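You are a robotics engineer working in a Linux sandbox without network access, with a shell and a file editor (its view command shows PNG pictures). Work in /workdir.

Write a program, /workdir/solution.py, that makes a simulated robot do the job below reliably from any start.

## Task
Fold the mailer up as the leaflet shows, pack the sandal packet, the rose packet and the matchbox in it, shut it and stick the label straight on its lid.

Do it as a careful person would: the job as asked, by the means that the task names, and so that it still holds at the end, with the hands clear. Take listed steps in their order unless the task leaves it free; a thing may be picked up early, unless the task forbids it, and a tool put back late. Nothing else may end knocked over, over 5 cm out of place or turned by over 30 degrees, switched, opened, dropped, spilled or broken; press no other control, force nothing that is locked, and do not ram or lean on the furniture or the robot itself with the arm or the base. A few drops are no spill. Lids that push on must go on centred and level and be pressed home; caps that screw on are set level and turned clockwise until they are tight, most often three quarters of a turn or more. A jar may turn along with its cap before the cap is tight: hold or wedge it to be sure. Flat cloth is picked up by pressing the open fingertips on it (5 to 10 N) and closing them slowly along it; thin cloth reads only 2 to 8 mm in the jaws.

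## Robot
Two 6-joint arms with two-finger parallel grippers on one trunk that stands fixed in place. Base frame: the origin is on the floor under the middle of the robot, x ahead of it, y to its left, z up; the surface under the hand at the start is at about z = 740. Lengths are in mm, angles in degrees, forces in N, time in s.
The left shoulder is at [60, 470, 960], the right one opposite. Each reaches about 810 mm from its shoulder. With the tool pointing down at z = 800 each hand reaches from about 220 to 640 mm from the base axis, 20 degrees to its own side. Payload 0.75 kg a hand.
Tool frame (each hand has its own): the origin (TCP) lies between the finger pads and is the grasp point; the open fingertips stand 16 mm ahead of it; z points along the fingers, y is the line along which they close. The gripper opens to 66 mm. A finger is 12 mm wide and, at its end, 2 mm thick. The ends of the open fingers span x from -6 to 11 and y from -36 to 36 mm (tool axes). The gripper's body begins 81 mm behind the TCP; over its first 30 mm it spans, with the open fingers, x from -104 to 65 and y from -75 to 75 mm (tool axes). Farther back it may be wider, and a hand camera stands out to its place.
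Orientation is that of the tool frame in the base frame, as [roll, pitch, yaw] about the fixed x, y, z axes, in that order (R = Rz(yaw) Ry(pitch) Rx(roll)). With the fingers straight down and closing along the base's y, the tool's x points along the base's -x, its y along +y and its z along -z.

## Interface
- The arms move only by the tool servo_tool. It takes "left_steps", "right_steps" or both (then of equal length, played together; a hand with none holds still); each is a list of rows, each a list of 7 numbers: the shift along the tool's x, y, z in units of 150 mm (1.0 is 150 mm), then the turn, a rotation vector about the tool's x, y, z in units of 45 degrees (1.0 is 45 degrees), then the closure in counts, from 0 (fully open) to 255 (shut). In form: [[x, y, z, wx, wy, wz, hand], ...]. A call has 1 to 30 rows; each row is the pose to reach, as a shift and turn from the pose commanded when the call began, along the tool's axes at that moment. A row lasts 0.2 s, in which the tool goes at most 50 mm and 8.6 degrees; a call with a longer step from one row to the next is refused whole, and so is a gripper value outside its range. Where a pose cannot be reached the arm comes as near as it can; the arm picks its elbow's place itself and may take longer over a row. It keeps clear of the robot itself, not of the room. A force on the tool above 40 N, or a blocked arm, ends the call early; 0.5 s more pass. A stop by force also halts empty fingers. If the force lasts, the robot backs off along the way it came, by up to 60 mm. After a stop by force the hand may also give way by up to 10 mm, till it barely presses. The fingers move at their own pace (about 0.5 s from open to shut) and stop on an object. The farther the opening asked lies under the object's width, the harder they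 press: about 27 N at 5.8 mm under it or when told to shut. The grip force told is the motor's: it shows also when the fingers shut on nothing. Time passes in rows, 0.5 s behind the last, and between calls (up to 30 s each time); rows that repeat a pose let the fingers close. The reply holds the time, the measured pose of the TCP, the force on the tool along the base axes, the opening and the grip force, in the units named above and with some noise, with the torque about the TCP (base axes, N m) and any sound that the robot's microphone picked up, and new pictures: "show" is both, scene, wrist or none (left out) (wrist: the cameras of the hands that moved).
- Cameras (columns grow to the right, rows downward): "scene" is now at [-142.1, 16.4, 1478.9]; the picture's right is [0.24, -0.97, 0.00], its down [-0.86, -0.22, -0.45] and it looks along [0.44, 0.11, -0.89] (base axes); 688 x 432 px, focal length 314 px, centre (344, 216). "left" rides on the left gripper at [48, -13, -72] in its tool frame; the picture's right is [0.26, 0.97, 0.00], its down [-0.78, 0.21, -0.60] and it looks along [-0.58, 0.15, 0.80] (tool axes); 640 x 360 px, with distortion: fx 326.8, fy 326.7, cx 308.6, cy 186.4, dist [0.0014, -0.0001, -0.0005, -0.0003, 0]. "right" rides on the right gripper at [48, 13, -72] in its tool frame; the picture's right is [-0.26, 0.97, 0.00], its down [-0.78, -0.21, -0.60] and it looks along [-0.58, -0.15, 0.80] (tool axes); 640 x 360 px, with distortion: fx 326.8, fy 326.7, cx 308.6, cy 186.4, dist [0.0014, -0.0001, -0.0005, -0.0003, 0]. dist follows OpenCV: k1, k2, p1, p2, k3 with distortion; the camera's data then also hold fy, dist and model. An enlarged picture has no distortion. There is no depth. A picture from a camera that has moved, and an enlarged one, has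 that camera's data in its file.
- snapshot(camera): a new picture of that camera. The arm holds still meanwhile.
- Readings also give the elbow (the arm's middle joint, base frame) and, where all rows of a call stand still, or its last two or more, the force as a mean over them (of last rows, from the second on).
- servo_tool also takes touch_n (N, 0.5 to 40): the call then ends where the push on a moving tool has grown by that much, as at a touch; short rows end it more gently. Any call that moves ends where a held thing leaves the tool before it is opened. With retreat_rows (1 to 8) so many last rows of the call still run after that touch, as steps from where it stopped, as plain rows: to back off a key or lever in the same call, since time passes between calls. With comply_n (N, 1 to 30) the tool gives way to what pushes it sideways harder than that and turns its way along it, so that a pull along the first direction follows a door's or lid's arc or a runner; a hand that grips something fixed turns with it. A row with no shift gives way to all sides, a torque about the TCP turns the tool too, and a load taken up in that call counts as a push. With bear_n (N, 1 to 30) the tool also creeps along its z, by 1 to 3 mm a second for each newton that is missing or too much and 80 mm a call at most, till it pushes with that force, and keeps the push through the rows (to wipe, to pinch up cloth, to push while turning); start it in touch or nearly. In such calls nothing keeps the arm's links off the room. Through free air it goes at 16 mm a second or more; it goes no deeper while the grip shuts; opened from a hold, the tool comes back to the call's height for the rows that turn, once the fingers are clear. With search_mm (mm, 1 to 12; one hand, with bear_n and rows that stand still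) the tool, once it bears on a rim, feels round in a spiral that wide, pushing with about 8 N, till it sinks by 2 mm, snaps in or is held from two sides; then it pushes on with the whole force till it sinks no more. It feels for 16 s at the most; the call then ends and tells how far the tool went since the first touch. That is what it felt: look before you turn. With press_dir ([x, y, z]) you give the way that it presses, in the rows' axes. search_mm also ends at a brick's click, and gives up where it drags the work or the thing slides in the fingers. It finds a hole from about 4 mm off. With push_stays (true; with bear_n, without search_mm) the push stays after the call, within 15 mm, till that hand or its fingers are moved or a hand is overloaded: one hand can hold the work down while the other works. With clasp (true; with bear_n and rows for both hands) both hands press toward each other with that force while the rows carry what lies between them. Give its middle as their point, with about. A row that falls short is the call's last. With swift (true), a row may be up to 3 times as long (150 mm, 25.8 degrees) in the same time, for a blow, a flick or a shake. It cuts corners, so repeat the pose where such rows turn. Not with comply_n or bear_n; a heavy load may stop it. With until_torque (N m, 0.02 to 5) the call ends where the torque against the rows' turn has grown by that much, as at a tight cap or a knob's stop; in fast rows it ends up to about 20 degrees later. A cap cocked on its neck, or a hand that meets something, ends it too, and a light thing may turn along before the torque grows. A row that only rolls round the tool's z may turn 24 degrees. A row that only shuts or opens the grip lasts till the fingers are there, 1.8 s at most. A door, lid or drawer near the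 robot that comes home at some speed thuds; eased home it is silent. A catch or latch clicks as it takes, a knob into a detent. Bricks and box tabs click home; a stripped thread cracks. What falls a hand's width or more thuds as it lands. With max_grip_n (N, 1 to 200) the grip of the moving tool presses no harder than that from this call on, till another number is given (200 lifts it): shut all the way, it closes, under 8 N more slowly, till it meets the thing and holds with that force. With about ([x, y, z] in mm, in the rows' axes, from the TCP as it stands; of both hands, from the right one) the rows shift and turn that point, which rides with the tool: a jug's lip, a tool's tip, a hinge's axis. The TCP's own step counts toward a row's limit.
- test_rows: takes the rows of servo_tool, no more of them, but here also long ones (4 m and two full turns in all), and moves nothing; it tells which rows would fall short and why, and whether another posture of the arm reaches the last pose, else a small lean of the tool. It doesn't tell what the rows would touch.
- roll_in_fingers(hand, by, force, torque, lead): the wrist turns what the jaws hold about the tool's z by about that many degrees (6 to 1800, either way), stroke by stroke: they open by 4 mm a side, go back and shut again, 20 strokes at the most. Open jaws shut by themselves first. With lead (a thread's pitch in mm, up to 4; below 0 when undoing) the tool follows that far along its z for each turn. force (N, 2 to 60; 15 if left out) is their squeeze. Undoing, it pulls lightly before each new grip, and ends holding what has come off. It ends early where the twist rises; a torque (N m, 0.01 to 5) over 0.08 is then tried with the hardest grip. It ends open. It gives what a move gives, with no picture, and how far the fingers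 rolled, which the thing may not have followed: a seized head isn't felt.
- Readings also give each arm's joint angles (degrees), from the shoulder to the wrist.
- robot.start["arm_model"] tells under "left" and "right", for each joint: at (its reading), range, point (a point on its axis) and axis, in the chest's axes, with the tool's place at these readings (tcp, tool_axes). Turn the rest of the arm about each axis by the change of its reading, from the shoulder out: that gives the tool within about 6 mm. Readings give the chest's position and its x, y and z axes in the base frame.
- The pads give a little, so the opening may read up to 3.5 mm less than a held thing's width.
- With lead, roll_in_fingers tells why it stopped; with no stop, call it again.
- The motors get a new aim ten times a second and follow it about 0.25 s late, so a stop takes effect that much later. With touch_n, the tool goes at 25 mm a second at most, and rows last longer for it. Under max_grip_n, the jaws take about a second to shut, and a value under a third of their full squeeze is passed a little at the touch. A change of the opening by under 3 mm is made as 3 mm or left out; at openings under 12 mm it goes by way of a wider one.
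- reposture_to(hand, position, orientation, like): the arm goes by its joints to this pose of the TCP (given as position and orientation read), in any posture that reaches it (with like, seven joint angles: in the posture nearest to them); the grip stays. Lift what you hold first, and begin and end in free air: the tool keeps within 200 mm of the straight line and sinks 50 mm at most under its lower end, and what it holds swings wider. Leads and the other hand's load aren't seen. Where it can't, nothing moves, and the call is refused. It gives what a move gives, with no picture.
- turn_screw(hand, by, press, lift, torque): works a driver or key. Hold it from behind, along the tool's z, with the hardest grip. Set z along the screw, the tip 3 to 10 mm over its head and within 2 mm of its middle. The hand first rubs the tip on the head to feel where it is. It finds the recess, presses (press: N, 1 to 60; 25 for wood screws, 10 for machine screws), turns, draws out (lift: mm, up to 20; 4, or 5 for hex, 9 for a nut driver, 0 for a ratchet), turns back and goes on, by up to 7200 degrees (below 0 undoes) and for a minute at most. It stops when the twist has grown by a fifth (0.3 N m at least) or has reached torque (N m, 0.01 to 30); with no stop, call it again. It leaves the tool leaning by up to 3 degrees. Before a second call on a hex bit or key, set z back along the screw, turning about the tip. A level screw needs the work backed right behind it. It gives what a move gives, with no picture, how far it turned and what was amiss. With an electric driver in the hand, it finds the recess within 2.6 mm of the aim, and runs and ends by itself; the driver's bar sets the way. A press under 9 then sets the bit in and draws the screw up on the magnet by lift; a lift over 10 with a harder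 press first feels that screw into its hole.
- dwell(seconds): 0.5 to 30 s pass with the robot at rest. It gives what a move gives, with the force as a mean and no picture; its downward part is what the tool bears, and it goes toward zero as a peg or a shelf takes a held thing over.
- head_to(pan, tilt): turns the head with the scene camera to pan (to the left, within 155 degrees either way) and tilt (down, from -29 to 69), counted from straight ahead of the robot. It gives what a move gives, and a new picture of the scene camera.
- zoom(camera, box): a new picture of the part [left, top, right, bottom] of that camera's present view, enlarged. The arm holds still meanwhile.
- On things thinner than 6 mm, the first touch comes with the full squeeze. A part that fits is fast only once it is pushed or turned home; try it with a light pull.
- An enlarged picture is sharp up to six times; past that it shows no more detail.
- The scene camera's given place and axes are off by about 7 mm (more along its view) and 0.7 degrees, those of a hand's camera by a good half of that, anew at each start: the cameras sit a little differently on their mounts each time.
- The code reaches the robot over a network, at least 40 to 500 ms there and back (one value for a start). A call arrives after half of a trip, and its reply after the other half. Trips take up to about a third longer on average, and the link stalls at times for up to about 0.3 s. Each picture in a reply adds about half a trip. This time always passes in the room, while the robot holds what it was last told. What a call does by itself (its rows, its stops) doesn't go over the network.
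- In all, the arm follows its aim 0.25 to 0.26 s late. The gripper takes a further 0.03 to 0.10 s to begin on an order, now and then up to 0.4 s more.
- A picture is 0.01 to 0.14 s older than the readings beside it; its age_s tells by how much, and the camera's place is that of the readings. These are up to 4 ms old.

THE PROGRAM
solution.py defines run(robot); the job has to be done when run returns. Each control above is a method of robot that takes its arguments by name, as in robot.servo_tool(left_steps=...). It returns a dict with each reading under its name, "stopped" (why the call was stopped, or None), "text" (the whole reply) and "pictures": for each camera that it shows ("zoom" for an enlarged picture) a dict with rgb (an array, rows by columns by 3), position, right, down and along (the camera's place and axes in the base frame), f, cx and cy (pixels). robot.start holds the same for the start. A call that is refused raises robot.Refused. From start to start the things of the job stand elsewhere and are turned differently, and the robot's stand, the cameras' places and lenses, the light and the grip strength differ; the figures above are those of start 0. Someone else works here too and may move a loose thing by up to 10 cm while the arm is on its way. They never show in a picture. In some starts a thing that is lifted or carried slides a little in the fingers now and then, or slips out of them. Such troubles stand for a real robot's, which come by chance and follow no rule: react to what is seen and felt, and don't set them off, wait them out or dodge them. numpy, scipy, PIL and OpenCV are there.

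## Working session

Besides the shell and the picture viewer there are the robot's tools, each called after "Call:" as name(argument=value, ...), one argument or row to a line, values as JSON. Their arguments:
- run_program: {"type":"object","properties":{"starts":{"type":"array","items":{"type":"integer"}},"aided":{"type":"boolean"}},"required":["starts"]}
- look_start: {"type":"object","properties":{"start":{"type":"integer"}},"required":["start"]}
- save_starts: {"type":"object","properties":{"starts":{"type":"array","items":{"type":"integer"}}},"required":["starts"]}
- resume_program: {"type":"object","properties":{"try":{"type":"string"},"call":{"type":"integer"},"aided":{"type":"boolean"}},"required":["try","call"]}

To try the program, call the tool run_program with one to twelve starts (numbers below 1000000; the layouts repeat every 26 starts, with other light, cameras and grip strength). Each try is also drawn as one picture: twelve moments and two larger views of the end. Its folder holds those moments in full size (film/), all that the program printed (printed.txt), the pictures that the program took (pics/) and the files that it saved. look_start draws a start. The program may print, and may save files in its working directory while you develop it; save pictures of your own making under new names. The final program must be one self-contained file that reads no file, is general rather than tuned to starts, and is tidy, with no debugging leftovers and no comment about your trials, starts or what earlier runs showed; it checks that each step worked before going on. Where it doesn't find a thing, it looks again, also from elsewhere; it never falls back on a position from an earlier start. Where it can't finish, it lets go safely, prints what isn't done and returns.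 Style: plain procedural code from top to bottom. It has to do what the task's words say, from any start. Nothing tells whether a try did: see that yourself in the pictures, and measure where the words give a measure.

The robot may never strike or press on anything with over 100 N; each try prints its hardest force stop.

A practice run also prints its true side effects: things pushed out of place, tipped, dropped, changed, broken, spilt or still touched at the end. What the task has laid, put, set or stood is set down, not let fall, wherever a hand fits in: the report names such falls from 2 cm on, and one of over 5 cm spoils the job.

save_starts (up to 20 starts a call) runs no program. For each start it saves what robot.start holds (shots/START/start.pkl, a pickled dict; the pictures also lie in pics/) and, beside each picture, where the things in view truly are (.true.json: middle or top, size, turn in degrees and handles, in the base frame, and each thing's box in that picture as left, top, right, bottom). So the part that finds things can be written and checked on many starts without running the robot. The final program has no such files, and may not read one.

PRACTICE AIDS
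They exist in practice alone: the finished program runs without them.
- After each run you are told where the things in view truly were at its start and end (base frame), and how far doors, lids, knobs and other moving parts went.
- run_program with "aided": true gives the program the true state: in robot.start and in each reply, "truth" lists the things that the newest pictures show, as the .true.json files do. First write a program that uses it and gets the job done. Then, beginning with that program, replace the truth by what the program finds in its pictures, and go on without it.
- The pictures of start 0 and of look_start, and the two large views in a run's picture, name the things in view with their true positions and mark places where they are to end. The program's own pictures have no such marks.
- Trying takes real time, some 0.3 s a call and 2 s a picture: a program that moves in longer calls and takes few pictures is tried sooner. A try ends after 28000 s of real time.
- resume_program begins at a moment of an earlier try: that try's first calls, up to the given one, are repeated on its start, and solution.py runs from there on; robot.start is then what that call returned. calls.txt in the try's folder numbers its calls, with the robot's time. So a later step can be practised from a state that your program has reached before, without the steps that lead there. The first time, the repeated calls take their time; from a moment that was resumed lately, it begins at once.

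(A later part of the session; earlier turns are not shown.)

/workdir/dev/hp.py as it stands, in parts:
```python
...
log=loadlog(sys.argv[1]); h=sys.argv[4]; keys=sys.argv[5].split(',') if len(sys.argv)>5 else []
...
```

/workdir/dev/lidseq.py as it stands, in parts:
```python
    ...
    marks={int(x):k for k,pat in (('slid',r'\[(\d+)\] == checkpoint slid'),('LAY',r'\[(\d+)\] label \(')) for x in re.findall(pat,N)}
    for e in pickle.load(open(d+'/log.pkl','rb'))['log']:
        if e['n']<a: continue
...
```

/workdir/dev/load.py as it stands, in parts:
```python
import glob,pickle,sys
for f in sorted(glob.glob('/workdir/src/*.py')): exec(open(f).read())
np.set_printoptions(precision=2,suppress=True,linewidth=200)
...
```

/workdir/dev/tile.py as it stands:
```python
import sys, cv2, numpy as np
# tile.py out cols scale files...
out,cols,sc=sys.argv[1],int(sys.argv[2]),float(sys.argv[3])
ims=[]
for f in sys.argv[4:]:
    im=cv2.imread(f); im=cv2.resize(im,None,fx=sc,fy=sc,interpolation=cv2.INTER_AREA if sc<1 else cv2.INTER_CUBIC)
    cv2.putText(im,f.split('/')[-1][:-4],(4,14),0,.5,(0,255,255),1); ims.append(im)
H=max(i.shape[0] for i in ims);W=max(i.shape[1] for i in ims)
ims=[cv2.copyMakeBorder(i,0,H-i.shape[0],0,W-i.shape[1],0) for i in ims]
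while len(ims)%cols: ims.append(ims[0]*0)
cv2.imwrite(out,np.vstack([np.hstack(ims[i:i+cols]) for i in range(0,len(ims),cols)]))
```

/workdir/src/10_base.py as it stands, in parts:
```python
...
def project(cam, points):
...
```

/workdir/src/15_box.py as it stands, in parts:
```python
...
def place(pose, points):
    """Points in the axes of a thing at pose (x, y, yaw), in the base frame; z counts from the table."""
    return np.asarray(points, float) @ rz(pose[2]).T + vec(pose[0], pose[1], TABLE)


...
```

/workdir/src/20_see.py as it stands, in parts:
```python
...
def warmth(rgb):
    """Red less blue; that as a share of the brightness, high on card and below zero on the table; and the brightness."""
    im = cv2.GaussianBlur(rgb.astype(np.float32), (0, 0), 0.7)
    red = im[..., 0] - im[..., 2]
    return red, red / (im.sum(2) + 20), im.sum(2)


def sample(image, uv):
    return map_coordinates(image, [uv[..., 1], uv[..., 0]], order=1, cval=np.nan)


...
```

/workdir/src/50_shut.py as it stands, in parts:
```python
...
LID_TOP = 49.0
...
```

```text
truly, at the start (base frame, mm): mailer middle [372.0, 41.0, 741.0], turned -100.0 degrees; sandal packet middle [483.0, -224.0, 751.0], turned -105.0 degrees; mailer inside top [376.0, 40.0, 742.0], turned -100.0 degrees; rose packet middle [542.0, -129.0, 751.0], turned 152.0 degrees; matchbox middle [354.0, -236.0, 748.0], turned 0.0 degrees; label middle [436.0, 347.0, 815.0], turned -108.0 degrees; mailer right inner wall middle [345.0, -119.0, 741.0], turned to 0.0 degrees (shut 90.0, open 0.0); mailer right wall top middle [350.0, -94.0, 741.0], turned to -0.0 degrees (shut 90.0, open 0.0); mailer right outer wall middle [354.0, -68.0, 741.0], turned to -0.0 degrees (shut 90.0, open 0.0); mailer right front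 ear middle [282.0, -51.0, 741.0], turned to -0.0 degrees (shut 90.0, open 0.0); green pot middle [280.0, -310.0, 762.0], turned -90.0 degrees; mailer right back ear middle [427.0, -75.0, 741.0], turned to 0.0 degrees (shut 90.0, open 0.0); mailer front wall middle [299.0, 53.0, 741.0], turned to 0.0 degrees (shut 90.0, open 0.0); mailer left front ear middle [317.0, 157.0, 741.0], turned to -0.0 degrees (shut 90.0, open 0.0); long divider middle [465.0, -309.0, 761.0], turned 0.0 degrees; mailer left outer wall middle [391.0, 149.0, 741.0], turned to -0.0 degrees (shut 90.0, open 0.0)
truly, at the end (base frame, mm): mailer middle [357.0, -8.0, 741.0], turned -92.0 degrees; sandal packet middle [365.0, 35.0, 753.0], turned -92.0 degrees; mailer inside top [361.0, -8.0, 742.0], turned -92.0 degrees; label middle [436.0, 347.0, 815.0], turned -108.0 degrees; purple pot middle [280.0, -386.0, 762.0], turned -90.0 degrees; red pot middle [280.0, -462.0, 762.0], turned -90.0 degrees; green pot middle [280.0, -310.0, 762.0], turned -90.0 degrees; yellow pot middle [280.0, -538.0, 762.0], turned -90.0 degrees; label feeder middle [477.0, 333.0, 777.0], turned -108.0 degrees; short divider middle [465.0, -381.0, 761.0], turned 0.0 degrees; short divider middle [465.0, -345.0, 761.0], turned 0.0 degrees; long divider middle [465.0, -309.0, 761.0], turned 0.0 degrees; gift box middle [465.0, -540.0, 777.0], turned -90.0 degrees; brass burner middle [345.0, -660.0, 768.0], turned -90.0 degrees; mailer right wall top middle [354.0, -92.0, 789.0], turned to 88.2 degrees (shut 90.0, open 0.0); mailer left wall top middle [360.0, 76.0, 789.0], turned to 87.7 degrees (shut 90.0, open 0.0)
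truly, parts that move: mailer right inner wall turns from 90 (shut) to 0 (open) degrees: 0 at the start, 0 to 106.6 on the way, 90.9 at the end; mailer right wall top turns from 90 (shut) to 0 (open) degrees: -0 at the start, -0 to 93.5 on the way, 88.2 at the end; mailer right outer wall turns from 90 (shut) to 0 (open) degrees: -0 at the start, -0.6 to 95.8 on the way, 89.4 at the end; mailer right front ear turns from 90 (shut) to 0 (open) degrees: -0 at the start, -2.1 to 140.6 on the way, 89.4 at the end; mailer right back ear turns from 90 (shut) to 0 (open) degrees: 0 at the start, 0 to 149.5 on the way, 89.4 at the end; mailer front wall turns from 90 (shut) to 0 (open) degrees: 0 at the start, -6.2 to 137 on the way, 89.3 at the end; mailer left front ear turns from 90 (shut) to 0 (open) degrees: -0 at the start, -0.2 to 142.1 on the way, 89.4 at the end; mailer left outer wall turns from 90 (shut) to 0 (open) degrees: -0 at the start, -0.6 to 95.9 on the way, 89.4 at the end
FAILED the lid does not stay shut

start 62: the program ran to its end; ended at 1145 s after 439 calls; force stops 0; side effects: none; picture: runs/079_start62/film.png
truly, at the start (base frame, mm): mailer middle [299.0, -30.0, 741.0], turned -98.0 degrees; sandal packet middle [283.0, -205.0, 753.0], turned -24.0 degrees; mailer inside top [303.0, -31.0, 742.0], turned -98.0 degrees; rose packet middle [452.0, -231.0, 751.0], turned -25.0 degrees; matchbox middle [447.0, -134.0, 750.0], turned -178.0 degrees; label middle [328.0, 343.0, 815.0], turned -84.0 degrees; mailer right back ear middle [356.0, -145.0, 741.0], turned to 0.0 degrees (shut 90.0, open 0.0); green pot middle [280.0, -310.0, 762.0], turned -90.0 degrees; mailer right inner wall middle [275.0, -190.0, 741.0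], turned to -0.0 degrees (shut 90.0, open 0.0); mailer right lid wing middle [434.0, -146.0, 741.0], turned to -0.0 degrees (shut 90.0, open 0.0); mailer right wall top middle [278.0, -165.0, 741.0], turned to -0.0 degrees (shut 90.0, open 0.0); long divider middle [465.0, -309.0, 761.0], turned 0.0 degrees; mailer right outer wall middle [282.0, -139.0, 741.0], turned to -0.0 degrees (shut 90.0, open 0.0); short divider middle [465.0, -345.0, 761.0], turned 0.0 degrees; mailer left outer wall middle [315.0, 79.0, 741.0], turned to -0.0 degrees (shut 90.0, open 0.0); mailer left wall top middle [319.0, 105.0, 741.0], turned to -0.0 degrees (shut 90.0, open 0.0)
truly, at the end (base frame, mm): mailer middle [355.0, -9.0, 741.0], turned -94.0 degrees; sandal packet middle [360.0, 35.0, 753.0], turned -94.0 degrees; mailer inside top [359.0, -9.0, 742.0], turned -94.0 degrees; matchbox middle [354.0, -57.0, 750.0], turned -93.0 degrees; label middle [328.0, 343.0, 815.0], turned -84.0 degrees; label feeder middle [371.0, 348.0, 777.0], turned -84.0 degrees; purple pot middle [280.0, -386.0, 762.0], turned -90.0 degrees; red pot middle [280.0, -462.0, 762.0], turned -90.0 degrees; green pot middle [280.0, -310.0, 762.0], turned -90.0 degrees; yellow pot middle [280.0, -538.0, 762.0], turned -90.0 degrees; short divider middle [465.0, -381.0, 761.0], turned 0.0 degrees; short divider middle [465.0, -345.0, 761.0], turned 0.0 degrees; long divider middle [465.0, -309.0, 761.0], turned 0.0 degrees; gift box middle [465.0, -540.0, 777.0], turned -90.0 degrees; brass burner middle [345.0, -660.0, 768.0], turned -90.0 degrees; mailer right wall top middle [350.0, -92.0, 789.0], turned to 89.6 degrees (shut 90.0, open 0.0)
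truly, parts that move: mailer right back ear turns from 90 (shut) to 0 (open) degrees: 0 at the start, 0 to 149.3 on the way, 89.4 at the end; mailer right inner wall turns from 90 (shut) to 0 (open) degrees: -0 at the start, -0 to 99.4 on the way, 89.5 at the end; mailer right lid wing turns from 90 (shut) to 0 (open) degrees: -0 at the start, -0.4 to 156.7 on the way, 92.9 at the end; mailer right wall top turns from 90 (shut) to 0 (open) degrees: -0 at the start, -0.1 to 97.8 on the way, 89.6 at the end; mailer right outer wall turns from 90 (shut) to 0 (open) degrees: -0 at the start, -0.6 to 93.2 on the way, 89.4 at the end; mailer left outer wall turns from 90 (shut) to 0 (open) degrees: -0 at the start, -0.6 to 96.5 on the way, 89.4 at the end; mailer left wall top turns from 90 (shut) to 0 (open) degrees: -0 at the start, -0 to 93.1 on the way, 87.3 at the end; mailer left back ear turns from 90 (shut) to 0 (open) degrees: 0 at the start, 0 to 146.5 on the way, 89.4 at the end
FAILED the lid does not stay shut

start 63: the program ran to its end; ended at 975 s after 384 calls; force stops 1, the hardest at 40 N; side effects: none; picture: runs/079_start63/film.png
truly, at the start (base frame, mm): mailer middle [335.0, -21.0, 741.0], turned -87.0 degrees; sandal packet middle [312.0, -226.0, 752.0], turned 90.0 degrees; mailer inside top [339.0, -20.0, 742.0], turned -87.0 degrees; rose packet middle [556.0, -267.0, 751.0], turned -161.0 degrees; matchbox middle [446.0, -226.0, 748.0], turned -148.0 degrees; label middle [460.0, 257.0, 815.0], turned -60.0 degrees; mailer left outer wall middle [330.0, 89.0, 741.0], turned to -0.0 degrees (shut 90.0, open 0.0); mailer left wall top middle [328.0, 116.0, 741.0], turned to -0.0 degrees (shut 90.0, open 0.0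); mailer left back ear middle [403.0, 89.0, 741.0], turned to 0.0 degrees (shut 90.0, open 0.0); mailer left inner wall middle [327.0, 141.0, 741.0], turned to -0.0 degrees (shut 90.0, open 0.0); mailer left front ear middle [256.0, 81.0, 741.0], turned to -0.0 degrees (shut 90.0, open 0.0); mailer back wall middle [410.0, -17.0, 741.0], turned to -0.0 degrees (shut 90.0, open 0.0); mailer front wall middle [261.0, -25.0, 741.0], turned to 0.0 degrees (shut 90.0, open 0.0); mailer left lid wing middle [481.0, 82.0, 741.0], turned to 0.0 degrees (shut 90.0, open 0.0); mailer right inner wall middle [344.0, -182.0, 741.0], turned to -0.0 degrees (shut 90.0, open 0.0); mailer right wall top middle [343.0, -157.0, 741.0], turned to -0.0 degrees (shut 90.0, open 0.0)
truly, at the end (base frame, mm): mailer middle [364.0, -4.0, 741.0], turned -88.0 degrees; sandal packet middle [364.0, 41.0, 753.0], turned -88.0 degrees; mailer inside top [368.0, -4.0, 742.0], turned -88.0 degrees; matchbox middle [367.0, -54.0, 750.0], turned -88.0 degrees; label middle [460.0, 257.0, 815.0], turned -60.0 degrees; purple pot middle [280.0, -436.0, 762.0], turned -90.0 degrees; green pot middle [280.0, -360.0, 762.0], turned -90.0 degrees; red pot middle [280.0, -512.0, 762.0], turned -90.0 degrees; short divider middle [465.0, -395.0, 761.0], turned 0.0 degrees; short divider middle [465.0, -431.0, 761.0], turned 0.0 degrees; yellow pot middle [280.0, -588.0, 762.0], turned -90.0 degrees; long divider middle [465.0, -359.0, 761.0], turned 0.0 degrees; label feeder middle [497.0, 279.0, 777.0], turned -60.0 degrees; gift box middle [465.0, -590.0, 777.0], turned -90.0 degrees; brass burner middle [345.0, -710.0, 768.0], turned -90.0 degrees; mailer right wall top middle [367.0, -88.0, 789.0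], turned to 88.7 degrees (shut 90.0, open 0.0)
truly, parts that move: mailer left outer wall turns from 90 (shut) to 0 (open) degrees: -0 at the start, -0.7 to 93.8 on the way, 89.4 at the end; mailer left wall top turns from 90 (shut) to 0 (open) degrees: -0 at the start, -0 to 97.4 on the way, 87.6 at the end; mailer left back ear turns from 90 (shut) to 0 (open) degrees: 0 at the start, 0 to 148.1 on the way, 89.4 at the end; mailer left inner wall turns from 90 (shut) to 0 (open) degrees: -0 at the start, -0 to 101.6 on the way, 91.5 at the end; mailer left front ear turns from 90 (shut) to 0 (open) degrees: -0 at the start, -0 to 136.6 on the way, 89.4 at the end; mailer back wall turns from 90 (shut) to 0 (open) degrees: -0 at the start, -0 to 101.4 on the way, 91.4 at the end; mailer front wall turns from 90 (shut) to 0 (open) degrees: 0 at the start, -6.7 to 131.7 on the way, 89.1 at the end; mailer left lid wing turns from 90 (shut) to 0 (open) degrees: 0 at the start, 0 to 150.6 on the way, 89.1 at the end
FAILED the lid does not stay shut

start 67: the program ran to its end; ended at 1033 s after 387 calls; force stops 0; side effects: none; picture: runs/079_start67/film.png
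truly, at the start (base frame, mm): mailer middle [345.0, -67.0, 741.0], turned -83.0 degrees; sandal packet middle [293.0, -270.0, 751.0], turned 75.0 degrees; mailer inside top [349.0, -67.0, 742.0], turned -83.0 degrees; rose packet middle [572.0, -287.0, 751.0], turned 156.0 degrees; matchbox middle [617.0, -169.0, 748.0], turned -15.0 degrees; label middle [476.0, 267.0, 815.0], turned -113.0 degrees; mailer left inner wall middle [326.0, 94.0, 741.0], turned to 0.0 degrees (shut 90.0, open 0.0); mailer left wall top middle [329.0, 68.0, 741.0], turned to -0.0 degrees (shut 90.0, open 0.0); mailer left outer wall middle [332.0, 42.0, 741.0], turned to -0.0 degrees (shut 90.0, open 0.0); mailer left back ear middle [405.0, 46.0, 741.0], turned to 0.0 degrees (shut 90.0, open 0.0); green pot middle [330.0, -360.0, 762.0], turned -90.0 degrees; long divider middle [515.0, -359.0, 761.0], turned 0.0 degrees; mailer left front ear middle [260.0, 29.0, 741.0], turned to -0.0 degrees (shut 90.0, open 0.0); short divider middle [515.0, -395.0, 761.0], turned 0.0 degrees; purple pot middle [330.0, -436.0, 762.0], turned -90.0 degrees; short divider middle [515.0, -431.0, 761.0], turned 0.0 degrees
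truly, at the end (base frame, mm): mailer middle [355.0, -6.0, 741.0], turned -90.0 degrees; mailer inside top [359.0, -6.0, 742.0], turned -90.0 degrees; rose packet middle [358.0, -3.0, 753.0], turned 90.0 degrees; label middle [476.0, 267.0, 815.0], turned -113.0 degrees; purple pot middle [330.0, -436.0, 762.0], turned -90.0 degrees; green pot middle [330.0, -360.0, 762.0], turned -90.0 degrees; red pot middle [330.0, -512.0, 762.0], turned -90.0 degrees; yellow pot middle [330.0, -588.0, 762.0], turned -90.0 degrees; short divider middle [515.0, -431.0, 761.0], turned 0.0 degrees; short divider middle [515.0, -395.0, 761.0], turned 0.0 degrees; long divider middle [515.0, -359.0, 761.0], turned 0.0 degrees; label feeder middle [515.0, 251.0, 777.0], turned -113.0 degrees; gift box middle [515.0, -590.0, 777.0], turned -90.0 degrees; mailer right wall top middle [354.0, -90.0, 789.0], turned to 89.8 degrees (shut 90.0, open 0.0); brass burner middle [395.0, -710.0, 768.0], turned -90.0 degrees; mailer left wall top middle [356.0, 78.0, 789.0], turned to 87.3 degrees (shut 90.0, open 0.0)
truly, parts that move: mailer left inner wall turns from 90 (shut) to 0 (open) degrees: 0 at the start, 0 to 102.8 on the way, 91.8 at the end; mailer left wall top turns from 90 (shut) to 0 (open) degrees: -0 at the start, -0 to 88.1 on the way, 87.3 at the end; mailer left outer wall turns from 90 (shut) to 0 (open) degrees: -0 at the start, -0.6 to 97.1 on the way, 89.4 at the end; mailer left back ear turns from 90 (shut) to 0 (open) degrees: 0 at the start, 0 to 145.4 on the way, 89.4 at the end; mailer left front ear turns from 90 (shut) to 0 (open) degrees: -0 at the start, -0.1 to 145.1 on the way, 89.4 at the end; mailer right inner wall turns from 90 (shut) to 0 (open) degrees: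 0 at the start, 0 to 99.6 on the way, 89.4 at the end; mailer right wall top turns from 90 (shut) to 0 (open) degrees: -0 at the start, -0 to 95.7 on the way, 89.8 at the end; mailer right front ear turns from 90 (shut) to 0 (open) degrees: -0 at the start, -1.5 to 136.5 on the way, 89.4 at the end
FAILED the lid does not stay shut

start 69: the program ran to its end; ended at 251 s after 114 calls; force stops 0; side effects: none; picture: runs/079_start69/film.png
truly, at the start (base frame, mm): mailer middle [365.0, 45.0, 741.0], turned -108.0 degrees; sandal packet middle [401.0, -292.0, 751.0], turned -110.0 degrees; mailer inside top [368.0, 44.0, 742.0], turned -108.0 degrees; rose packet middle [527.0, -187.0, 751.0], turned -82.0 degrees; matchbox middle [507.0, -274.0, 748.0], turned 158.0 degrees; label middle [520.0, 212.0, 815.0], turned -70.0 degrees; long divider middle [515.0, -359.0, 761.0], turned 0.0 degrees; green pot middle [330.0, -360.0, 762.0], turned -90.0 degrees; short divider middle [515.0, -395.0, 761.0], turned 0.0 degrees; mailer front wall middle [294.0, 68.0, 741.0], turned to 0.0 degrees (shut 90.0, open 0.0); short divider middle [515.0, -431.0, 761.0], turned 0.0 degrees; mailer right front ear middle [262.0, -32.0, 741.0], turned to -0.0 degrees (shut 90.0, open 0.0); purple pot middle [330.0, -436.0, 762.0], turned -90.0 degrees; mailer right outer wall middle [330.0, -60.0, 741.0], turned to -0.0 degrees (shut 90.0, open 0.0); mailer left front ear middle [328.0, 168.0, 741.0], turned to -0.0 degrees (shut 90.0, open 0.0); mailer right wall top middle [322.0, -85.0, 741.0], turned to -0.0 degrees (shut 90.0, open 0.0)
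truly, at the end (base frame, mm): mailer middle [346.0, -43.0, 741.0], turned -93.0 degrees; sandal packet middle [401.0, -292.0, 751.0], turned -110.0 degrees; mailer inside top [350.0, -43.0, 742.0], turned -93.0 degrees; rose packet middle [583.0, -292.0, 751.0], turned 119.0 degrees; matchbox middle [507.0, -274.0, 748.0], turned 158.0 degrees; label middle [520.0, 212.0, 815.0], turned -70.0 degrees; purple pot middle [330.0, -436.0, 762.0], turned -90.0 degrees; green pot middle [330.0, -360.0, 762.0], turned -90.0 degrees; red pot middle [330.0, -512.0, 762.0], turned -90.0 degrees; yellow pot middle [330.0, -588.0, 762.0], turned -90.0 degrees; short divider middle [515.0, -431.0, 761.0], turned 0.0 degrees; short divider middle [515.0, -395.0, 761.0], turned 0.0 degrees; long divider middle [515.0, -359.0, 761.0], turned 0.0 degrees; mailer right inner wall middle [337.0, -205.0, 741.0], turned to -0.0 degrees (shut 90.0, open 0.0); mailer right wall top middle [338.0, -179.0, 741.0], turned to 0.0 degrees (shut 90.0, open 0.0); gift box middle [515.0, -590.0, 777.0], turned -90.0 degrees
truly, parts that move: mailer front wall turns from 90 (shut) to 0 (open) degrees: 0 at the start, 0 to 0.1 on the way, 0.1 at the end; mailer right front ear turns from 90 (shut) to 0 (open) degrees: -0 at the start, -0 to 0.1 on the way, 0.1 at the end; mailer right outer wall turns from 90 (shut) to 0 (open) degrees: -0 at the start, -0 to 0.1 on the way, 0 at the end; mailer left front ear turns from 90 (shut) to 0 (open) degrees: -0 at the start, -0 to -0 on the way, 0 at the end; mailer right wall top turns from 90 (shut) to 0 (open) degrees: -0 at the start, -0 to -0 on the way, 0 at the end; mailer left inner wall turns from 90 (shut) to 0 (open) degrees: 0 at the start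, 0 to 0 on the way, 0 at the end; mailer left wall top turns from 90 (shut) to 0 (open) degrees: -0 at the start, -0 to 0.3 on the way, 0.3 at the end; mailer left outer wall turns from 90 (shut) to 0 (open) degrees: -0 at the start, -0 to -0 on the way, 0 at the end
FAILED the blank could not be brought to the work pose

start 71: the program ran to its end; ended at 1066 s after 390 calls; force stops 0; side effects: none; picture: runs/079_start71/film.png
truly, at the start (base frame, mm): mailer middle [345.0, 42.0, 741.0], turned -100.0 degrees; sandal packet middle [566.0, -199.0, 751.0], turned -134.0 degrees; mailer inside top [349.0, 42.0, 742.0], turned -100.0 degrees; rose packet middle [373.0, -222.0, 751.0], turned -84.0 degrees; matchbox middle [458.0, -123.0, 750.0], turned 130.0 degrees; label middle [515.0, 259.0, 815.0], turned -92.0 degrees; green pot middle [280.0, -310.0, 762.0], turned -90.0 degrees; long divider middle [465.0, -309.0, 761.0], turned 0.0 degrees; mailer right inner wall middle [315.0, -117.0, 741.0], turned to 0.0 degrees (shut 90.0, open 0.0); mailer right wall top middle [320.0, -92.0, 741.0], turned to 0.0 degrees (shut 90.0, open 0.0); short divider middle [465.0, -345.0, 761.0], turned 0.0 degrees; mailer right back ear middle [398.0, -74.0, 741.0], turned to 0.0 degrees (shut 90.0, open 0.0); mailer right outer wall middle [325.0, -66.0, 741.0], turned to 0.0 degrees (shut 90.0, open 0.0); purple pot middle [280.0, -386.0, 762.0], turned -90.0 degrees; short divider middle [465.0, -381.0, 761.0], turned 0.0 degrees; mailer right lid wing middle [476.0, -78.0, 741.0], turned to -0.0 degrees (shut 90.0, open 0.0)
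truly, at the end (base frame, mm): mailer middle [360.0, 0.0, 741.0], turned -92.0 degrees; mailer inside top [364.0, 0.0, 742.0], turned -92.0 degrees; matchbox middle [359.0, -49.0, 750.0], turned 88.0 degrees; label middle [515.0, 259.0, 815.0], turned -92.0 degrees; purple pot middle [280.0, -386.0, 762.0], turned -90.0 degrees; red pot middle [280.0, -462.0, 762.0], turned -90.0 degrees; green pot middle [280.0, -310.0, 762.0], turned -90.0 degrees; yellow pot middle [280.0, -538.0, 762.0], turned -90.0 degrees; short divider middle [465.0, -381.0, 761.0], turned 0.0 degrees; short divider middle [465.0, -345.0, 761.0], turned 0.0 degrees; long divider middle [465.0, -309.0, 761.0], turned 0.0 degrees; gift box middle [465.0, -540.0, 777.0], turned -90.0 degrees; brass burner middle [345.0, -660.0, 768.0], turned -90.0 degrees; label feeder middle [558.0, 257.0, 777.0], turned -92.0 degrees; mailer right wall top middle [357.0, -84.0, 789.0], turned to 87.7 degrees (shut 90.0, open 0.0); mailer left wall top middle [363.0, 84.0, 789.0], turned to 87.5 degrees (shut 90.0, open 0.0)
truly, parts that move: mailer right inner wall turns from 90 (shut) to 0 (open) degrees: 0 at the start, 0 to 105.9 on the way, 91.4 at the end; mailer right wall top turns from 90 (shut) to 0 (open) degrees: 0 at the start, 0 to 93.9 on the way, 87.7 at the end; mailer right back ear turns from 90 (shut) to 0 (open) degrees: 0 at the start, 0 to 150.7 on the way, 89.4 at the end; mailer right outer wall turns from 90 (shut) to 0 (open) degrees: 0 at the start, -0.6 to 94.1 on the way, 89.4 at the end; mailer right lid wing turns from 90 (shut) to 0 (open) degrees: -0 at the start, -0.7 to 154.7 on the way, 91.7 at the end; mailer left inner wall turns from 90 (shut) to 0 (open) degrees: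 -0 at the start, -0 to 101.1 on the way, 91.6 at the end; mailer left outer wall turns from 90 (shut) to 0 (open) degrees: -0 at the start, -0.6 to 98.9 on the way, 89.4 at the end; mailer left wall top turns from 90 (shut) to 0 (open) degrees: -0 at the start, -0 to 99.6 on the way, 87.5 at the end
FAILED the lid does not stay shut

start 72: the program ran to its end; ended at 1123 s after 433 calls; force stops 0; side effects: none; picture: runs/079_start72/film.png
truly, at the start (base frame, mm): mailer middle [372.0, 30.0, 741.0], turned -71.0 degrees; sandal packet middle [525.0, -155.0, 751.0], turned 57.0 degrees; mailer inside top [376.0, 32.0, 742.0], turned -71.0 degrees; rose packet middle [367.0, -259.0, 751.0], turned -143.0 degrees; matchbox middle [569.0, -264.0, 748.0], turned 27.0 degrees; label middle [536.0, 237.0, 815.0], turned -58.0 degrees; mailer left outer wall middle [337.0, 134.0, 741.0], turned to -0.0 degrees (shut 90.0, open 0.0); mailer left wall top middle [328.0, 159.0, 741.0], turned to -0.0 degrees (shut 90.0, open 0.0); mailer left front ear middle [269.0, 106.0, 741.0], turned to -0.0 degrees (shut 90.0, open 0.0); mailer left inner wall middle [320.0, 184.0, 741.0], turned to 0.0 degrees (shut 90.0, open 0.0); mailer left back ear middle [408.0, 154.0, 741.0], turned to 0.0 degrees (shut 90.0, open 0.0); mailer front wall middle [301.0, 6.0, 741.0], turned to 0.0 degrees (shut 90.0, open 0.0); mailer back wall middle [443.0, 55.0, 741.0], turned to -0.0 degrees (shut 90.0, open 0.0); mailer left lid wing middle [484.0, 169.0, 741.0], turned to 0.0 degrees (shut 90.0, open 0.0); mailer lid middle [513.0, 78.0, 741.0], turned to -0.0 degrees (shut 90.0, open 0.0); mailer right outer wall middle [408.0, -74.0, 741.0], turned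 to -0.0 degrees (shut 90.0, open 0.0)
truly, at the end (base frame, mm): mailer middle [370.0, -14.0, 741.0], turned -94.0 degrees; mailer inside top [374.0, -14.0, 742.0], turned -94.0 degrees; label middle [536.0, 237.0, 815.0], turned -58.0 degrees; purple pot middle [330.0, -436.0, 762.0], turned -90.0 degrees; green pot middle [330.0, -360.0, 762.0], turned -90.0 degrees; red pot middle [330.0, -512.0, 762.0], turned -90.0 degrees; yellow pot middle [330.0, -588.0, 762.0], turned -90.0 degrees; short divider middle [515.0, -431.0, 761.0], turned 0.0 degrees; short divider middle [515.0, -395.0, 761.0], turned 0.0 degrees; long divider middle [515.0, -359.0, 761.0], turned 0.0 degrees; gift box middle [515.0, -590.0, 777.0], turned -90.0 degrees; label feeder middle [573.0, 259.0, 777.0], turned -58.0 degrees; mailer right wall top middle [365.0, -98.0, 789.0], turned to 88.8 degrees (shut 90.0, open 0.0); brass burner middle [395.0, -710.0, 768.0], turned -90.0 degrees; mailer right outer wall middle [365.0, -100.0, 765.0], turned to 89.4 degrees (shut 90.0, open 0.0); mailer right lid wing middle [364.0, -92.0, 769.0], turned to 89.3 degrees (shut 90.0, open 0.0)
truly, parts that move: mailer left outer wall turns from 90 (shut) to 0 (open) degrees: -0 at the start, -0.6 to 92.3 on the way, 89.4 at the end; mailer left wall top turns from 90 (shut) to 0 (open) degrees: -0 at the start, -0 to 89.8 on the way, 87.8 at the end; mailer left front ear turns from 90 (shut) to 0 (open) degrees: -0 at the start, -0 to 137.3 on the way, 89.4 at the end; mailer left inner wall turns from 90 (shut) to 0 (open) degrees: 0 at the start, 0 to 103.8 on the way, 91.3 at the end; mailer left back ear turns from 90 (shut) to 0 (open) degrees: 0 at the start, 0 to 147.1 on the way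, 89.4 at the end; mailer front wall turns from 90 (shut) to 0 (open) degrees: 0 at the start, -6.3 to 132.8 on the way, 89 at the end; mailer back wall turns from 90 (shut) to 0 (open) degrees: -0 at the start, -0 to 101.2 on the way, 91.5 at the end; mailer left lid wing turns from 90 (shut) to 0 (open) degrees: 0 at the start, -0.1 to 152.1 on the way, 90 at the end
FAILED the lid does not stay shut

start 73: the program ran to its end; ended at 1061 s after 421 calls; force stops 0; side effects: none; picture: runs/079_start73/film.png
truly, at the start (base frame, mm): mailer middle [370.0, -58.0, 741.0], turned -113.0 degrees; sandal packet middle [301.0, -259.0, 752.0], turned -174.0 degrees; mailer inside top [374.0, -60.0, 742.0], turned -113.0 degrees; rose packet middle [573.0, -302.0, 751.0], turned -129.0 degrees; matchbox middle [449.0, -276.0, 748.0], turned -99.0 degrees; label middle [450.0, 303.0, 815.0], turned -121.0 degrees; mailer right inner wall middle [306.0, -207.0, 741.0], turned to -0.0 degrees (shut 90.0, open 0.0); mailer right wall top middle [317.0, -184.0, 741.0], turned to -0.0 degrees (shut 90.0, open 0.0); mailer left front ear middle [344.0, 67.0, 741.0], turned to -0.0 degrees (shut 90.0, open 0.0); mailer right back ear middle [396.0, -184.0, 741.0], turned to 0.0 degrees (shut 90.0, open 0.0); mailer right outer wall middle [327.0, -160.0, 741.0], turned to -0.0 degrees (shut 90.0, open 0.0); mailer left outer wall middle [413.0, 43.0, 741.0], turned to -0.0 degrees (shut 90.0, open 0.0); green pot middle [330.0, -360.0, 762.0], turned -90.0 degrees; mailer left wall top middle [423.0, 67.0, 741.0], turned to -0.0 degrees (shut 90.0, open 0.0); mailer left inner wall middle [433.0, 91.0, 741.0], turned to -0.0 degrees (shut 90.0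, open 0.0); mailer front wall middle [301.0, -29.0, 741.0], turned to -0.0 degrees (shut 90.0, open 0.0)
truly, at the end (base frame, mm): mailer middle [350.0, -7.0, 741.0], turned -92.0 degrees; mailer inside top [354.0, -7.0, 742.0], turned -92.0 degrees; label middle [450.0, 303.0, 815.0], turned -121.0 degrees; purple pot middle [330.0, -436.0, 762.0], turned -90.0 degrees; green pot middle [330.0, -360.0, 762.0], turned -90.0 degrees; red pot middle [330.0, -512.0, 762.0], turned -90.0 degrees; yellow pot middle [330.0, -588.0, 762.0], turned -90.0 degrees; label feeder middle [487.0, 281.0, 777.0], turned -121.0 degrees; short divider middle [515.0, -395.0, 761.0], turned 0.0 degrees; short divider middle [515.0, -431.0, 761.0], turned 0.0 degrees; long divider middle [515.0, -359.0, 761.0], turned 0.0 degrees; gift box middle [515.0, -590.0, 777.0], turned -90.0 degrees; mailer right wall top middle [347.0, -90.0, 789.0], turned to 87.0 degrees (shut 90.0, open 0.0); brass burner middle [395.0, -710.0, 768.0], turned -90.0 degrees; mailer left wall top middle [353.0, 77.0, 789.0], turned to 87.2 degrees (shut 90.0, open 0.0); mailer right outer wall middle [347.0, -93.0, 765.0], turned to 89.4 degrees (shut 90.0, open 0.0)
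truly, parts that move: mailer right inner wall turns from 90 (shut) to 0 (open) degrees: -0 at the start, -0 to 107.7 on the way, 92.2 at the end; mailer right wall top turns from 90 (shut) to 0 (open) degrees: -0 at the start, -0 to 89.4 on the way, 87 at the end; mailer left front ear turns from 90 (shut) to 0 (open) degrees: -0 at the start, -0 to 139.7 on the way, 89.4 at the end; mailer right back ear turns from 90 (shut) to 0 (open) degrees: 0 at the start, 0 to 149.1 on the way, 89.4 at the end; mailer right outer wall turns from 90 (shut) to 0 (open) degrees: -0 at the start, -0.4 to 94.8 on the way, 89.4 at the end; mailer left outer wall turns from 90 (shut) to 0 (open) degrees: -0 at the start, -0.6 to 93.3 on the way, 89.4 at the end; mailer left wall top turns from 90 (shut) to 0 (open) degrees: -0 at the start, -0 to 93.9 on the way, 87.2 at the end; mailer left inner wall turns from 90 (shut) to 0 (open) degrees: -0 at the start, -0 to 107.5 on the way, 91.9 at the end
FAILED the lid does not stay shut

start 74: the program ran to its end; ended at 1188 s after 415 calls; force stops 0; side effects: none; picture: runs/079_start74/film.png
truly, at the start (base frame, mm): mailer middle [369.0, -80.0, 741.0], turned -60.0 degrees; sandal packet middle [448.0, -285.0, 752.0], turned -29.0 degrees; mailer inside top [373.0, -78.0, 742.0], turned -60.0 degrees; rose packet middle [610.0, -262.0, 751.0], turned 65.0 degrees; matchbox middle [585.0, -174.0, 748.0], turned -148.0 degrees; label middle [485.0, 236.0, 815.0], turned -65.0 degrees; mailer left back ear middle [381.0, 47.0, 741.0], turned to 0.0 degrees (shut 90.0, open 0.0); mailer right front ear middle [358.0, -208.0, 741.0], turned to -0.0 degrees (shut 90.0, open 0.0); mailer left wall top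 middle [302.0, 38.0, 741.0], turned to -0.0 degrees (shut 90.0, open 0.0); mailer left inner wall middle [289.0, 60.0, 741.0], turned to -0.0 degrees (shut 90.0, open 0.0); mailer left outer wall middle [315.0, 15.0, 741.0], turned to -0.0 degrees (shut 90.0, open 0.0); mailer right outer wall middle [424.0, -176.0, 741.0], turned to -0.0 degrees (shut 90.0, open 0.0); mailer right wall top middle [437.0, -199.0, 741.0], turned to -0.0 degrees (shut 90.0, open 0.0); mailer left lid wing middle [453.0, 77.0, 741.0], turned to 0.0 degrees (shut 90.0, open 0.0); mailer right inner wall middle [450.0, -221.0, 741.0], turned to -0.0 degrees (shut 90.0, open 0.0); green pot middle [330.0, -360.0, 762.0], turned -90.0 degrees
truly, at the end (base frame, mm): mailer middle [367.0, -20.0, 741.0], turned -87.0 degrees; mailer inside top [371.0, -19.0, 742.0], turned -87.0 degrees; rose packet middle [371.0, -10.0, 753.0], turned 90.0 degrees; label middle [485.0, 236.0, 815.0], turned -65.0 degrees; purple pot middle [330.0, -436.0, 762.0], turned -90.0 degrees; green pot middle [330.0, -360.0, 762.0], turned -90.0 degrees; red pot middle [330.0, -512.0, 762.0], turned -90.0 degrees; yellow pot middle [330.0, -588.0, 762.0], turned -90.0 degrees; short divider middle [515.0, -431.0, 761.0], turned 0.0 degrees; short divider middle [515.0, -395.0, 761.0], turned 0.0 degrees; long divider middle [515.0, -359.0, 761.0], turned 0.0 degrees; label feeder middle [523.0, 255.0, 777.0], turned -65.0 degrees; gift box middle [515.0, -590.0, 777.0], turned -90.0 degrees; mailer right wall top middle [371.0, -103.0, 789.0], turned to 89.1 degrees (shut 90.0, open 0.0); brass burner middle [395.0, -710.0, 768.0], turned -90.0 degrees; mailer right front ear middle [342.0, -105.0, 764.0],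 turned to 89.4 degrees (shut 90.0, open 0.0)
truly, parts that move: mailer left back ear turns from 90 (shut) to 0 (open) degrees: 0 at the start, 0 to 146.8 on the way, 89.4 at the end; mailer right front ear turns from 90 (shut) to 0 (open) degrees: -0 at the start, -1.9 to 143.7 on the way, 89.4 at the end; mailer left wall top turns from 90 (shut) to 0 (open) degrees: -0 at the start, -0 to 89.7 on the way, 87.7 at the end; mailer left inner wall turns from 90 (shut) to 0 (open) degrees: -0 at the start, -0 to 105.3 on the way, 91.4 at the end; mailer left outer wall turns from 90 (shut) to 0 (open) degrees: -0 at the start, -0.6 to 95.7 on the way, 89.4 at the end; mailer right outer wall turns from 90 (shut) to 0 (open) degrees: -0 at the start, -0.6 to 94.3 on the way, 89.4 at the end; mailer right wall top turns from 90 (shut) to 0 (open) degrees: -0 at the start, -0 to 94.4 on the way, 89.1 at the end; mailer left lid wing turns from 90 (shut) to 0 (open) degrees: 0 at the start, -0.1 to 156.5 on the way, 92.9 at the end
FAILED the lid does not stay shut
```

```bash
cd /workdir; grep "lid step" runs/079_start*/notes.txt | cut -c1-150; cut -c1-220 runs/079_start69/notes.txt; grep -h "!!" runs/079_start63/notes.txt | cut -c1-250
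```

```text
runs/079_start53/notes.txt:[372]   lid step 0.12 [357, -12, 741] y-86 t0 tR=88
runs/079_start54/notes.txt:[453]   lid step 0.14 [352, -13, 741] y-92 t0 tR=88
runs/079_start58/notes.txt:[465]   lid step 0.13 [352, 0, 741] y-92 t0 
runs/079_start59/notes.txt:[399]   lid step 0.12 [357, -8, 741] y-92 t0 
runs/079_start62/notes.txt:[438]   lid step 0.13 [355, -9, 741] y-94 t0 
runs/079_start63/notes.txt:[383]   lid step 0.15 [364, -4, 741] y-88 t0 
runs/079_start67/notes.txt:[386]   lid step 0.14 [355, -6, 741] y-90 t0 tR=90
runs/079_start71/notes.txt:[389]   lid step 0.13 [360, 0, 741] y-92 t0 
runs/079_start72/notes.txt:[432]   lid step 0.16 [370, -14, 741] y-94 t0 tR=89
runs/079_start73/notes.txt:[420]   lid step 0.13 [350, -7, 741] y-92 t0 tR=87
runs/079_start74/notes.txt:[414]   lid step 0.14 [367, -20, 741] y-87 t0 tR=89
[24] calibrated [6, 6] 0.42 [ 372.9   45.4 -107.9] {'left': array([ 1.7, -0.4,  0.3, -3.8, -1.5, -0.9]), 'right': array([-1.4,  0.2, -0.2,  3.5, -1.3, -2.2])}
[25] look 0.96 [ 373.1   45.4 -107.9] 
[27] label [1.0, 1.0] [526.6 212.8 110.4] err [6.6 0.8 0.4]
[29] sandal packet [1.0, 1.0] [ 410.1 -291.    70.4] err [9.1 1.  0.4]
[31] rose packet [1.0, 1.0] [ 535.5 -185.6   98.9] err [8.5 1.4 0.9]
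[33] matchbox [1.0, 1.0] [ 515.9 -272.4  159.7] err [8.9 1.6 1.7]
[34] == checkpoint seen [365, 45, 741] y-108 t0 eLF=0 tL=0 iL=0
[34] == checkpoint after survey_table [365, 45, 741] y-108 t0 eLF=0 tL=0 iL=0
[34] route [ 373.1   45.4 -107.9] [352. -44. -90.] 10.18
[34] aside rose packet [ 535.5 -185.6  -81.1] (0, 0, 0) [ 595. -290.  120.]
[36]   hover rose packet 62 [0.99, 0.99] [-1.  -2.4 -0.1] r tip [170.5 226.7  34. ] lag [-0.7 -1.   0. ] F [-0.9  0.4  2.7] o61.9
[37]   settled r tip [171.9 225.1  31. ] lag [-0.   0.4  1. ] F [-10.    8.7  -1.9] o61.9
[39] rose packet r tip [173.  223.8   5. ] lag [-1.1  1.6  3. ] F [-0.3  1.3  4.2] o37.1 7.2
[43]   settled r tip [251.8 314.1  32.1] lag [-1.   0.2  1.9] F [-1.1  0.9  2.3] o37.1
[44] rose packet r tip [253.5 311.9   4.9] lag [-2.7  2.4  2.6] F [ 6.9 -8.2  5.8] o37.1
[48] rose packet [1.0, 1.0] [ 592.1 -289.7  119.8] err [9.1 2.3 0.8]
[58] look 0.94 [353.3 -44.7 -99.1] ERR[1.4 0.1 0. ] 
[58] slid [ 373.1   45.4 -107.9] [352. -44. -90.] [ 1.3 -0.7 -9.1]
[59] sandal packet [1.0, 1.0] [ 410.2 -291.  -109.6] err [9.2 1.  0.4]
[60] rose packet [1.0, 1.0] [ 592.1 -289.7  -60.3] err [9.1 2.3 0.7]
[61] matchbox [1.0, 1.0] [ 516.  -272.4  -20.3] err [9.  1.6 1.7]
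[61] route [353.3 -44.7 -99.1] [352. -44. -90.] 10.18
[71] look 0.96 [354.8 -43.5 -96.7] 
[71] slid [353.3 -44.7 -99.1] [352. -44. -90.] [ 2.8  0.5 -6.7]
[72] sandal packet [1.0, 1.0] [ 410.2 -291.  -109.6] err [9.2 1.  0.4]
[73] rose packet [1.0, 1.0] [ 592.1 -289.7  -60.2] err [9.1 2.3 0.8]
[74] matchbox [1.0, 1.0] [ 516.  -272.4  -20.2] err [9.  1.6 1.8]
[74] route [354.8 -43.5 -96.7] [352. -44. -90.] 10.18
[84] look 0.96 [354.9 -44.3 -95. ] 
[84] slid [354.8 -43.5 -96.7] [352. -44. -90.] [ 2.9 -0.3 -5. ]
[85] sandal packet [1.0, 1.0] [ 410.2 -291.  -109.6] err [9.2 1.  0.4]
[86] rose packet [1.0, 1.0] [ 592.1 -289.7  -60.2] err [9.1 2.3 0.8]
[87] matchbox [1.0, 1.0] [ 516.  -272.4  -20.3] err [9.  1.6 1.7]
[87] route [354.9 -44.3 -95. ] [352. -44. -90.] 10.18
[97] look 0.96 [355.1 -43.  -94. ] ERR[ 1.   0.6 -0. ] 
[97] slid [354.9 -44.3 -95. ] [352. -44. -90.] [ 3.1  1.  -4. ]
[98] sandal packet [1.0, 1.0] [ 410.1 -291.  -109.6] err [9.1 1.  0.4]
[99] rose packet [1.0, 1.0] [ 592.1 -289.7  -60.3] err [9.1 2.3 0.7]
[100] matchbox [1.0, 1.0] [ 516.  -272.4  -20.3] err [9.  1.6 1.7]
[100] route [355.1 -43.  -94. ] [352. -44. -90.] 10.18
[110] look 0.96 [354.8 -42.5 -93. ] 
[110] slid [355.1 -43.  -94. ] [352. -44. -90.] [ 2.8  1.5 -3. ]
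[111] sandal packet [1.0, 1.0] [ 410.2 -291.  -109.6] err [9.2 1.  0.4]
[112] rose packet [1.0, 1.0] [ 592.1 -289.7  -60.2] err [9.1 2.3 0.8]
[113] matchbox [1.0, 1.0] [ 516.  -272.4  -20.3] err [9.  1.6 1.7]
[114] end [346, -43, 741] y-93 t0 tR=0 iR=0
[114] FAILED the blank could not be brought to the work pose
[111]   !! stopped in row 1 (right hand): the force on the tool passed its limit at 40 N (the readings are from after the stop); the commanded pose is now the measured one
[233]   !! stopped in row 16 (right hand): the held thing left the tool; the commanded pose is now the measured one
[254]   !! stopped in row 16 (left hand): the held thing left the tool; the commanded pose is now the measured one
```

```bash
cd /workdir; F=""; for s in 53 54 58 59 62 63 67 71 72 73 74; do F="$F $(ls runs/079_start$s/pics/*zoom.png | tail -2 | head -1)"; done; python3 dev/tile.py /tmp/t.png 4 0.5 $F
```

```text
(no output)
```

View /tmp/t.png

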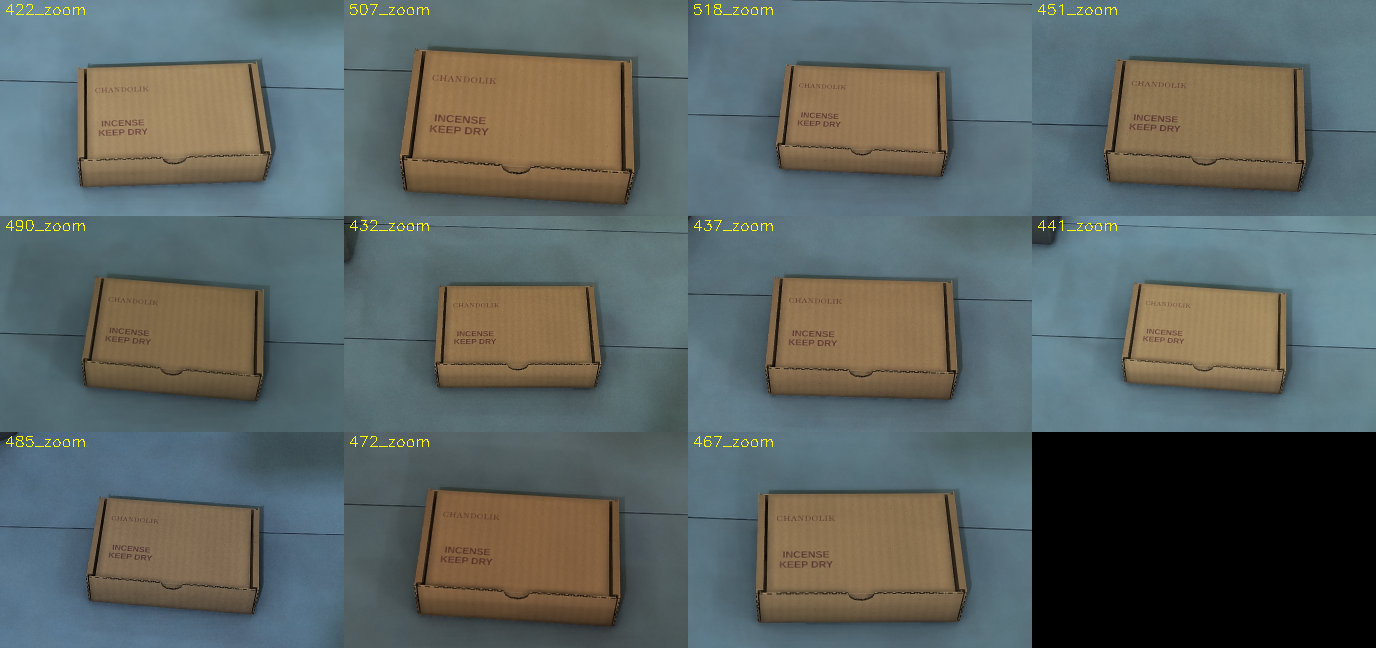

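```bash
cd /workdir; cat > dev/lidchk.py <<'EOF'
import glob,pickle,json,sys,os
exec(''.join(open(f).read() for f in sorted(glob.glob('/workdir/src/*.py'))))
from PIL import Image
def load(f,S0):
    j=json.load(open(f.replace('.png','.json'))); j['rgb']=np.array(Image.open(f).convert('RGB'))
    return dict(j,p=S0['scene']['p'],R=S0['scene']['R'])
for d in sorted(glob.glob('/workdir/runs/07[3-69]_start*')):
    if not os.path.exists(d+'/log.pkl'): continue
    L=pickle.load(open(d+'/log.pkl','rb')); S0=L['S']
    n=open(d+'/notes.txt').read()
    if 'lid step' not in n: continue
    f=sorted(glob.glob(d+'/pics/*zoom.png'))[-2]
    cam=load(f,S0)
    top = place(S0["box"], [[(x, y, LID_TOP) for x in range(-70, 71, 2)] for y in range(-43, 44)])
    light = np.log(sample(warmth(cam["rgb"])[2], project(cam, top)) + 30)
    st=light[3:]-light[:-3]
    o=[]
    for q in (50,35,25,15):
        lo,hi=np.percentile(st,(q,100-q),axis=1); o.append(max(lo.max(),-hi.min()))
    print(d[-11:],'label' if S0.get('stuck') is not None else '     ',np.round(o,3),re.findall(r'lid step (\S+)',n))
EOF
python3 dev/lidchk.py; cat dev/hp.py; sed -n '48,72p' runs/079_start69/calls.txt | cut -c1-120
```

```text
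073_start12 label [ 0.033  0.018  0.01  -0.002] ['0.02']
073_start15       [0.493 0.481 0.47  0.462] ['0.49']
/073_start3 label [0.071 0.017 0.006 0.   ] ['0.01']
/074_start1 label [ 0.055  0.021  0.005 -0.011] ['0.03']
074_start10 label [ 0.031  0.011  0.004 -0.004] ['0.01']
074_start11 label [0.027 0.013 0.006 0.002] ['0.01']
074_start17       [0.568 0.552 0.546 0.534] ['0.57']
074_start19 label [0.045 0.011 0.004 0.001] ['0.01']
/074_start2 label [ 0.045  0.013  0.009 -0.001] ['0.01']
074_start21 label [ 0.041  0.007  0.003 -0.004] ['0.01']
074_start22 label [ 0.021  0.01   0.001 -0.004] ['0.02']
/074_start6 label [ 0.034  0.012  0.007 -0.002] ['0.01']
/074_start7 label [ 0.024  0.01   0.005 -0.001] ['0.01']
075_start18 label [ 0.025  0.011  0.005 -0.002] ['0.01']
075_start23 label [0.028 0.017 0.012 0.002] ['0.01']
075_start26 label [0.125 0.02  0.007 0.001] ['0.02']
075_start29 label [ 0.066  0.009  0.001 -0.004] ['0.01']
075_start30 label [ 0.016  0.006  0.002 -0.001] ['0.01']
075_start31 label [ 0.024  0.009  0.002 -0.002] ['0.01']
075_start34 label [ 0.031  0.011  0.003 -0.002] ['0.01']
075_start35 label [ 0.102  0.015  0.006 -0.005] ['0.01']
075_start38 label [0.045 0.014 0.007 0.004] ['0.01']
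075_start39 label [ 0.05   0.012  0.003 -0.002] ['0.01']
075_start40 label [0.032 0.013 0.007 0.003] ['0.01']
075_start42 label [0.051 0.023 0.009 0.   ] ['0.02']
076_start42 label [ 0.036  0.013  0.005 -0.007] ['0.01']
079_start53       [ 0.009  0.001 -0.001 -0.005] ['0.12']
079_start54       [ 0.011  0.004 -0.001 -0.005] ['0.14']
079_start58       [ 0.009  0.002 -0.001 -0.003] ['0.13']
079_start59       [ 0.011  0.001 -0.004 -0.009] ['0.12']
079_start62       [ 0.009  0.003  0.001 -0.003] ['0.13']
079_start63       [ 0.016  0.009  0.002 -0.004] ['0.15']
079_start67       [ 0.014  0.008  0.001 -0.005] ['0.14']
079_start71       [ 0.008  0.002 -0.001 -0.004] ['0.13']
079_start72       [ 0.011  0.004 -0.    -0.009] ['0.16']
079_start73       [ 0.01   0.002 -0.001 -0.006] ['0.13']
079_start74       [ 0.01   0.006 -0.001 -0.005] ['0.14']
# hp.py RUN_START first last hand keys : fingertip, force and angles call by call
exec(open('/workdir/dev/load.py').read())
sys.path.insert(0,'/workdir/dev'); from tr import short
log=loadlog(sys.argv[1]); h=sys.argv[4]; keys=sys.argv[5].split(',') if len(sys.argv)>5 else []
for e in log:
    r=e['reply']
    if int(sys.argv[2])<=e['n']<=int(sys.argv[3]) and h+'_position' in r:
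        S['reply']=r; S['box']=e['box']; S['last']=r; p,R=pose_of(h); M=rz(S['box'][2]).T; T=truth(r)
        A={short(t['name']):round(t['now']) for t in T.values() if 'now' in t}
        print(e['n'],''.join(k[0] for k in e['args'] if 'steps' in k) or e['name'],mf(p+R@TIP).round(1),'z',(M@R[:,2]).round(2),'F',(M@vec(*r[h+'_wrist_force'])).round(1),'o%.1f g%.1f'%(r[h+'_opening'],r[h+'_grasp_force']),
              (true_box()+S['bias']-S['box']).round(1) if 'mailer' in T else '',*['%s%d'%(k,A[k]) for k in keys if k in A])
48 132.4 s zoom
49 135.8 s servo_tool
50 139.3 s servo_tool
51 141.0 s servo_tool
52 142.9 s servo_tool
53 146.5 s servo_tool
54 148.6 s servo_tool
55 149.9 s servo_tool
56 153.4 s servo_tool
57 156.5 s servo_tool
58 156.7 s zoom
59 157.1 s zoom
60 157.4 s zoom
61 157.7 s zoom
62 161.2 s servo_tool
63 164.6 s servo_tool
64 166.3 s servo_tool
65 168.2 s servo_tool
66 169.7 s servo_tool
67 171.9 s servo_tool
68 173.2 s servo_tool
69 176.5 s servo_tool
70 179.8 s servo_tool
71 180.0 s zoom
72 180.4 s zoom
```

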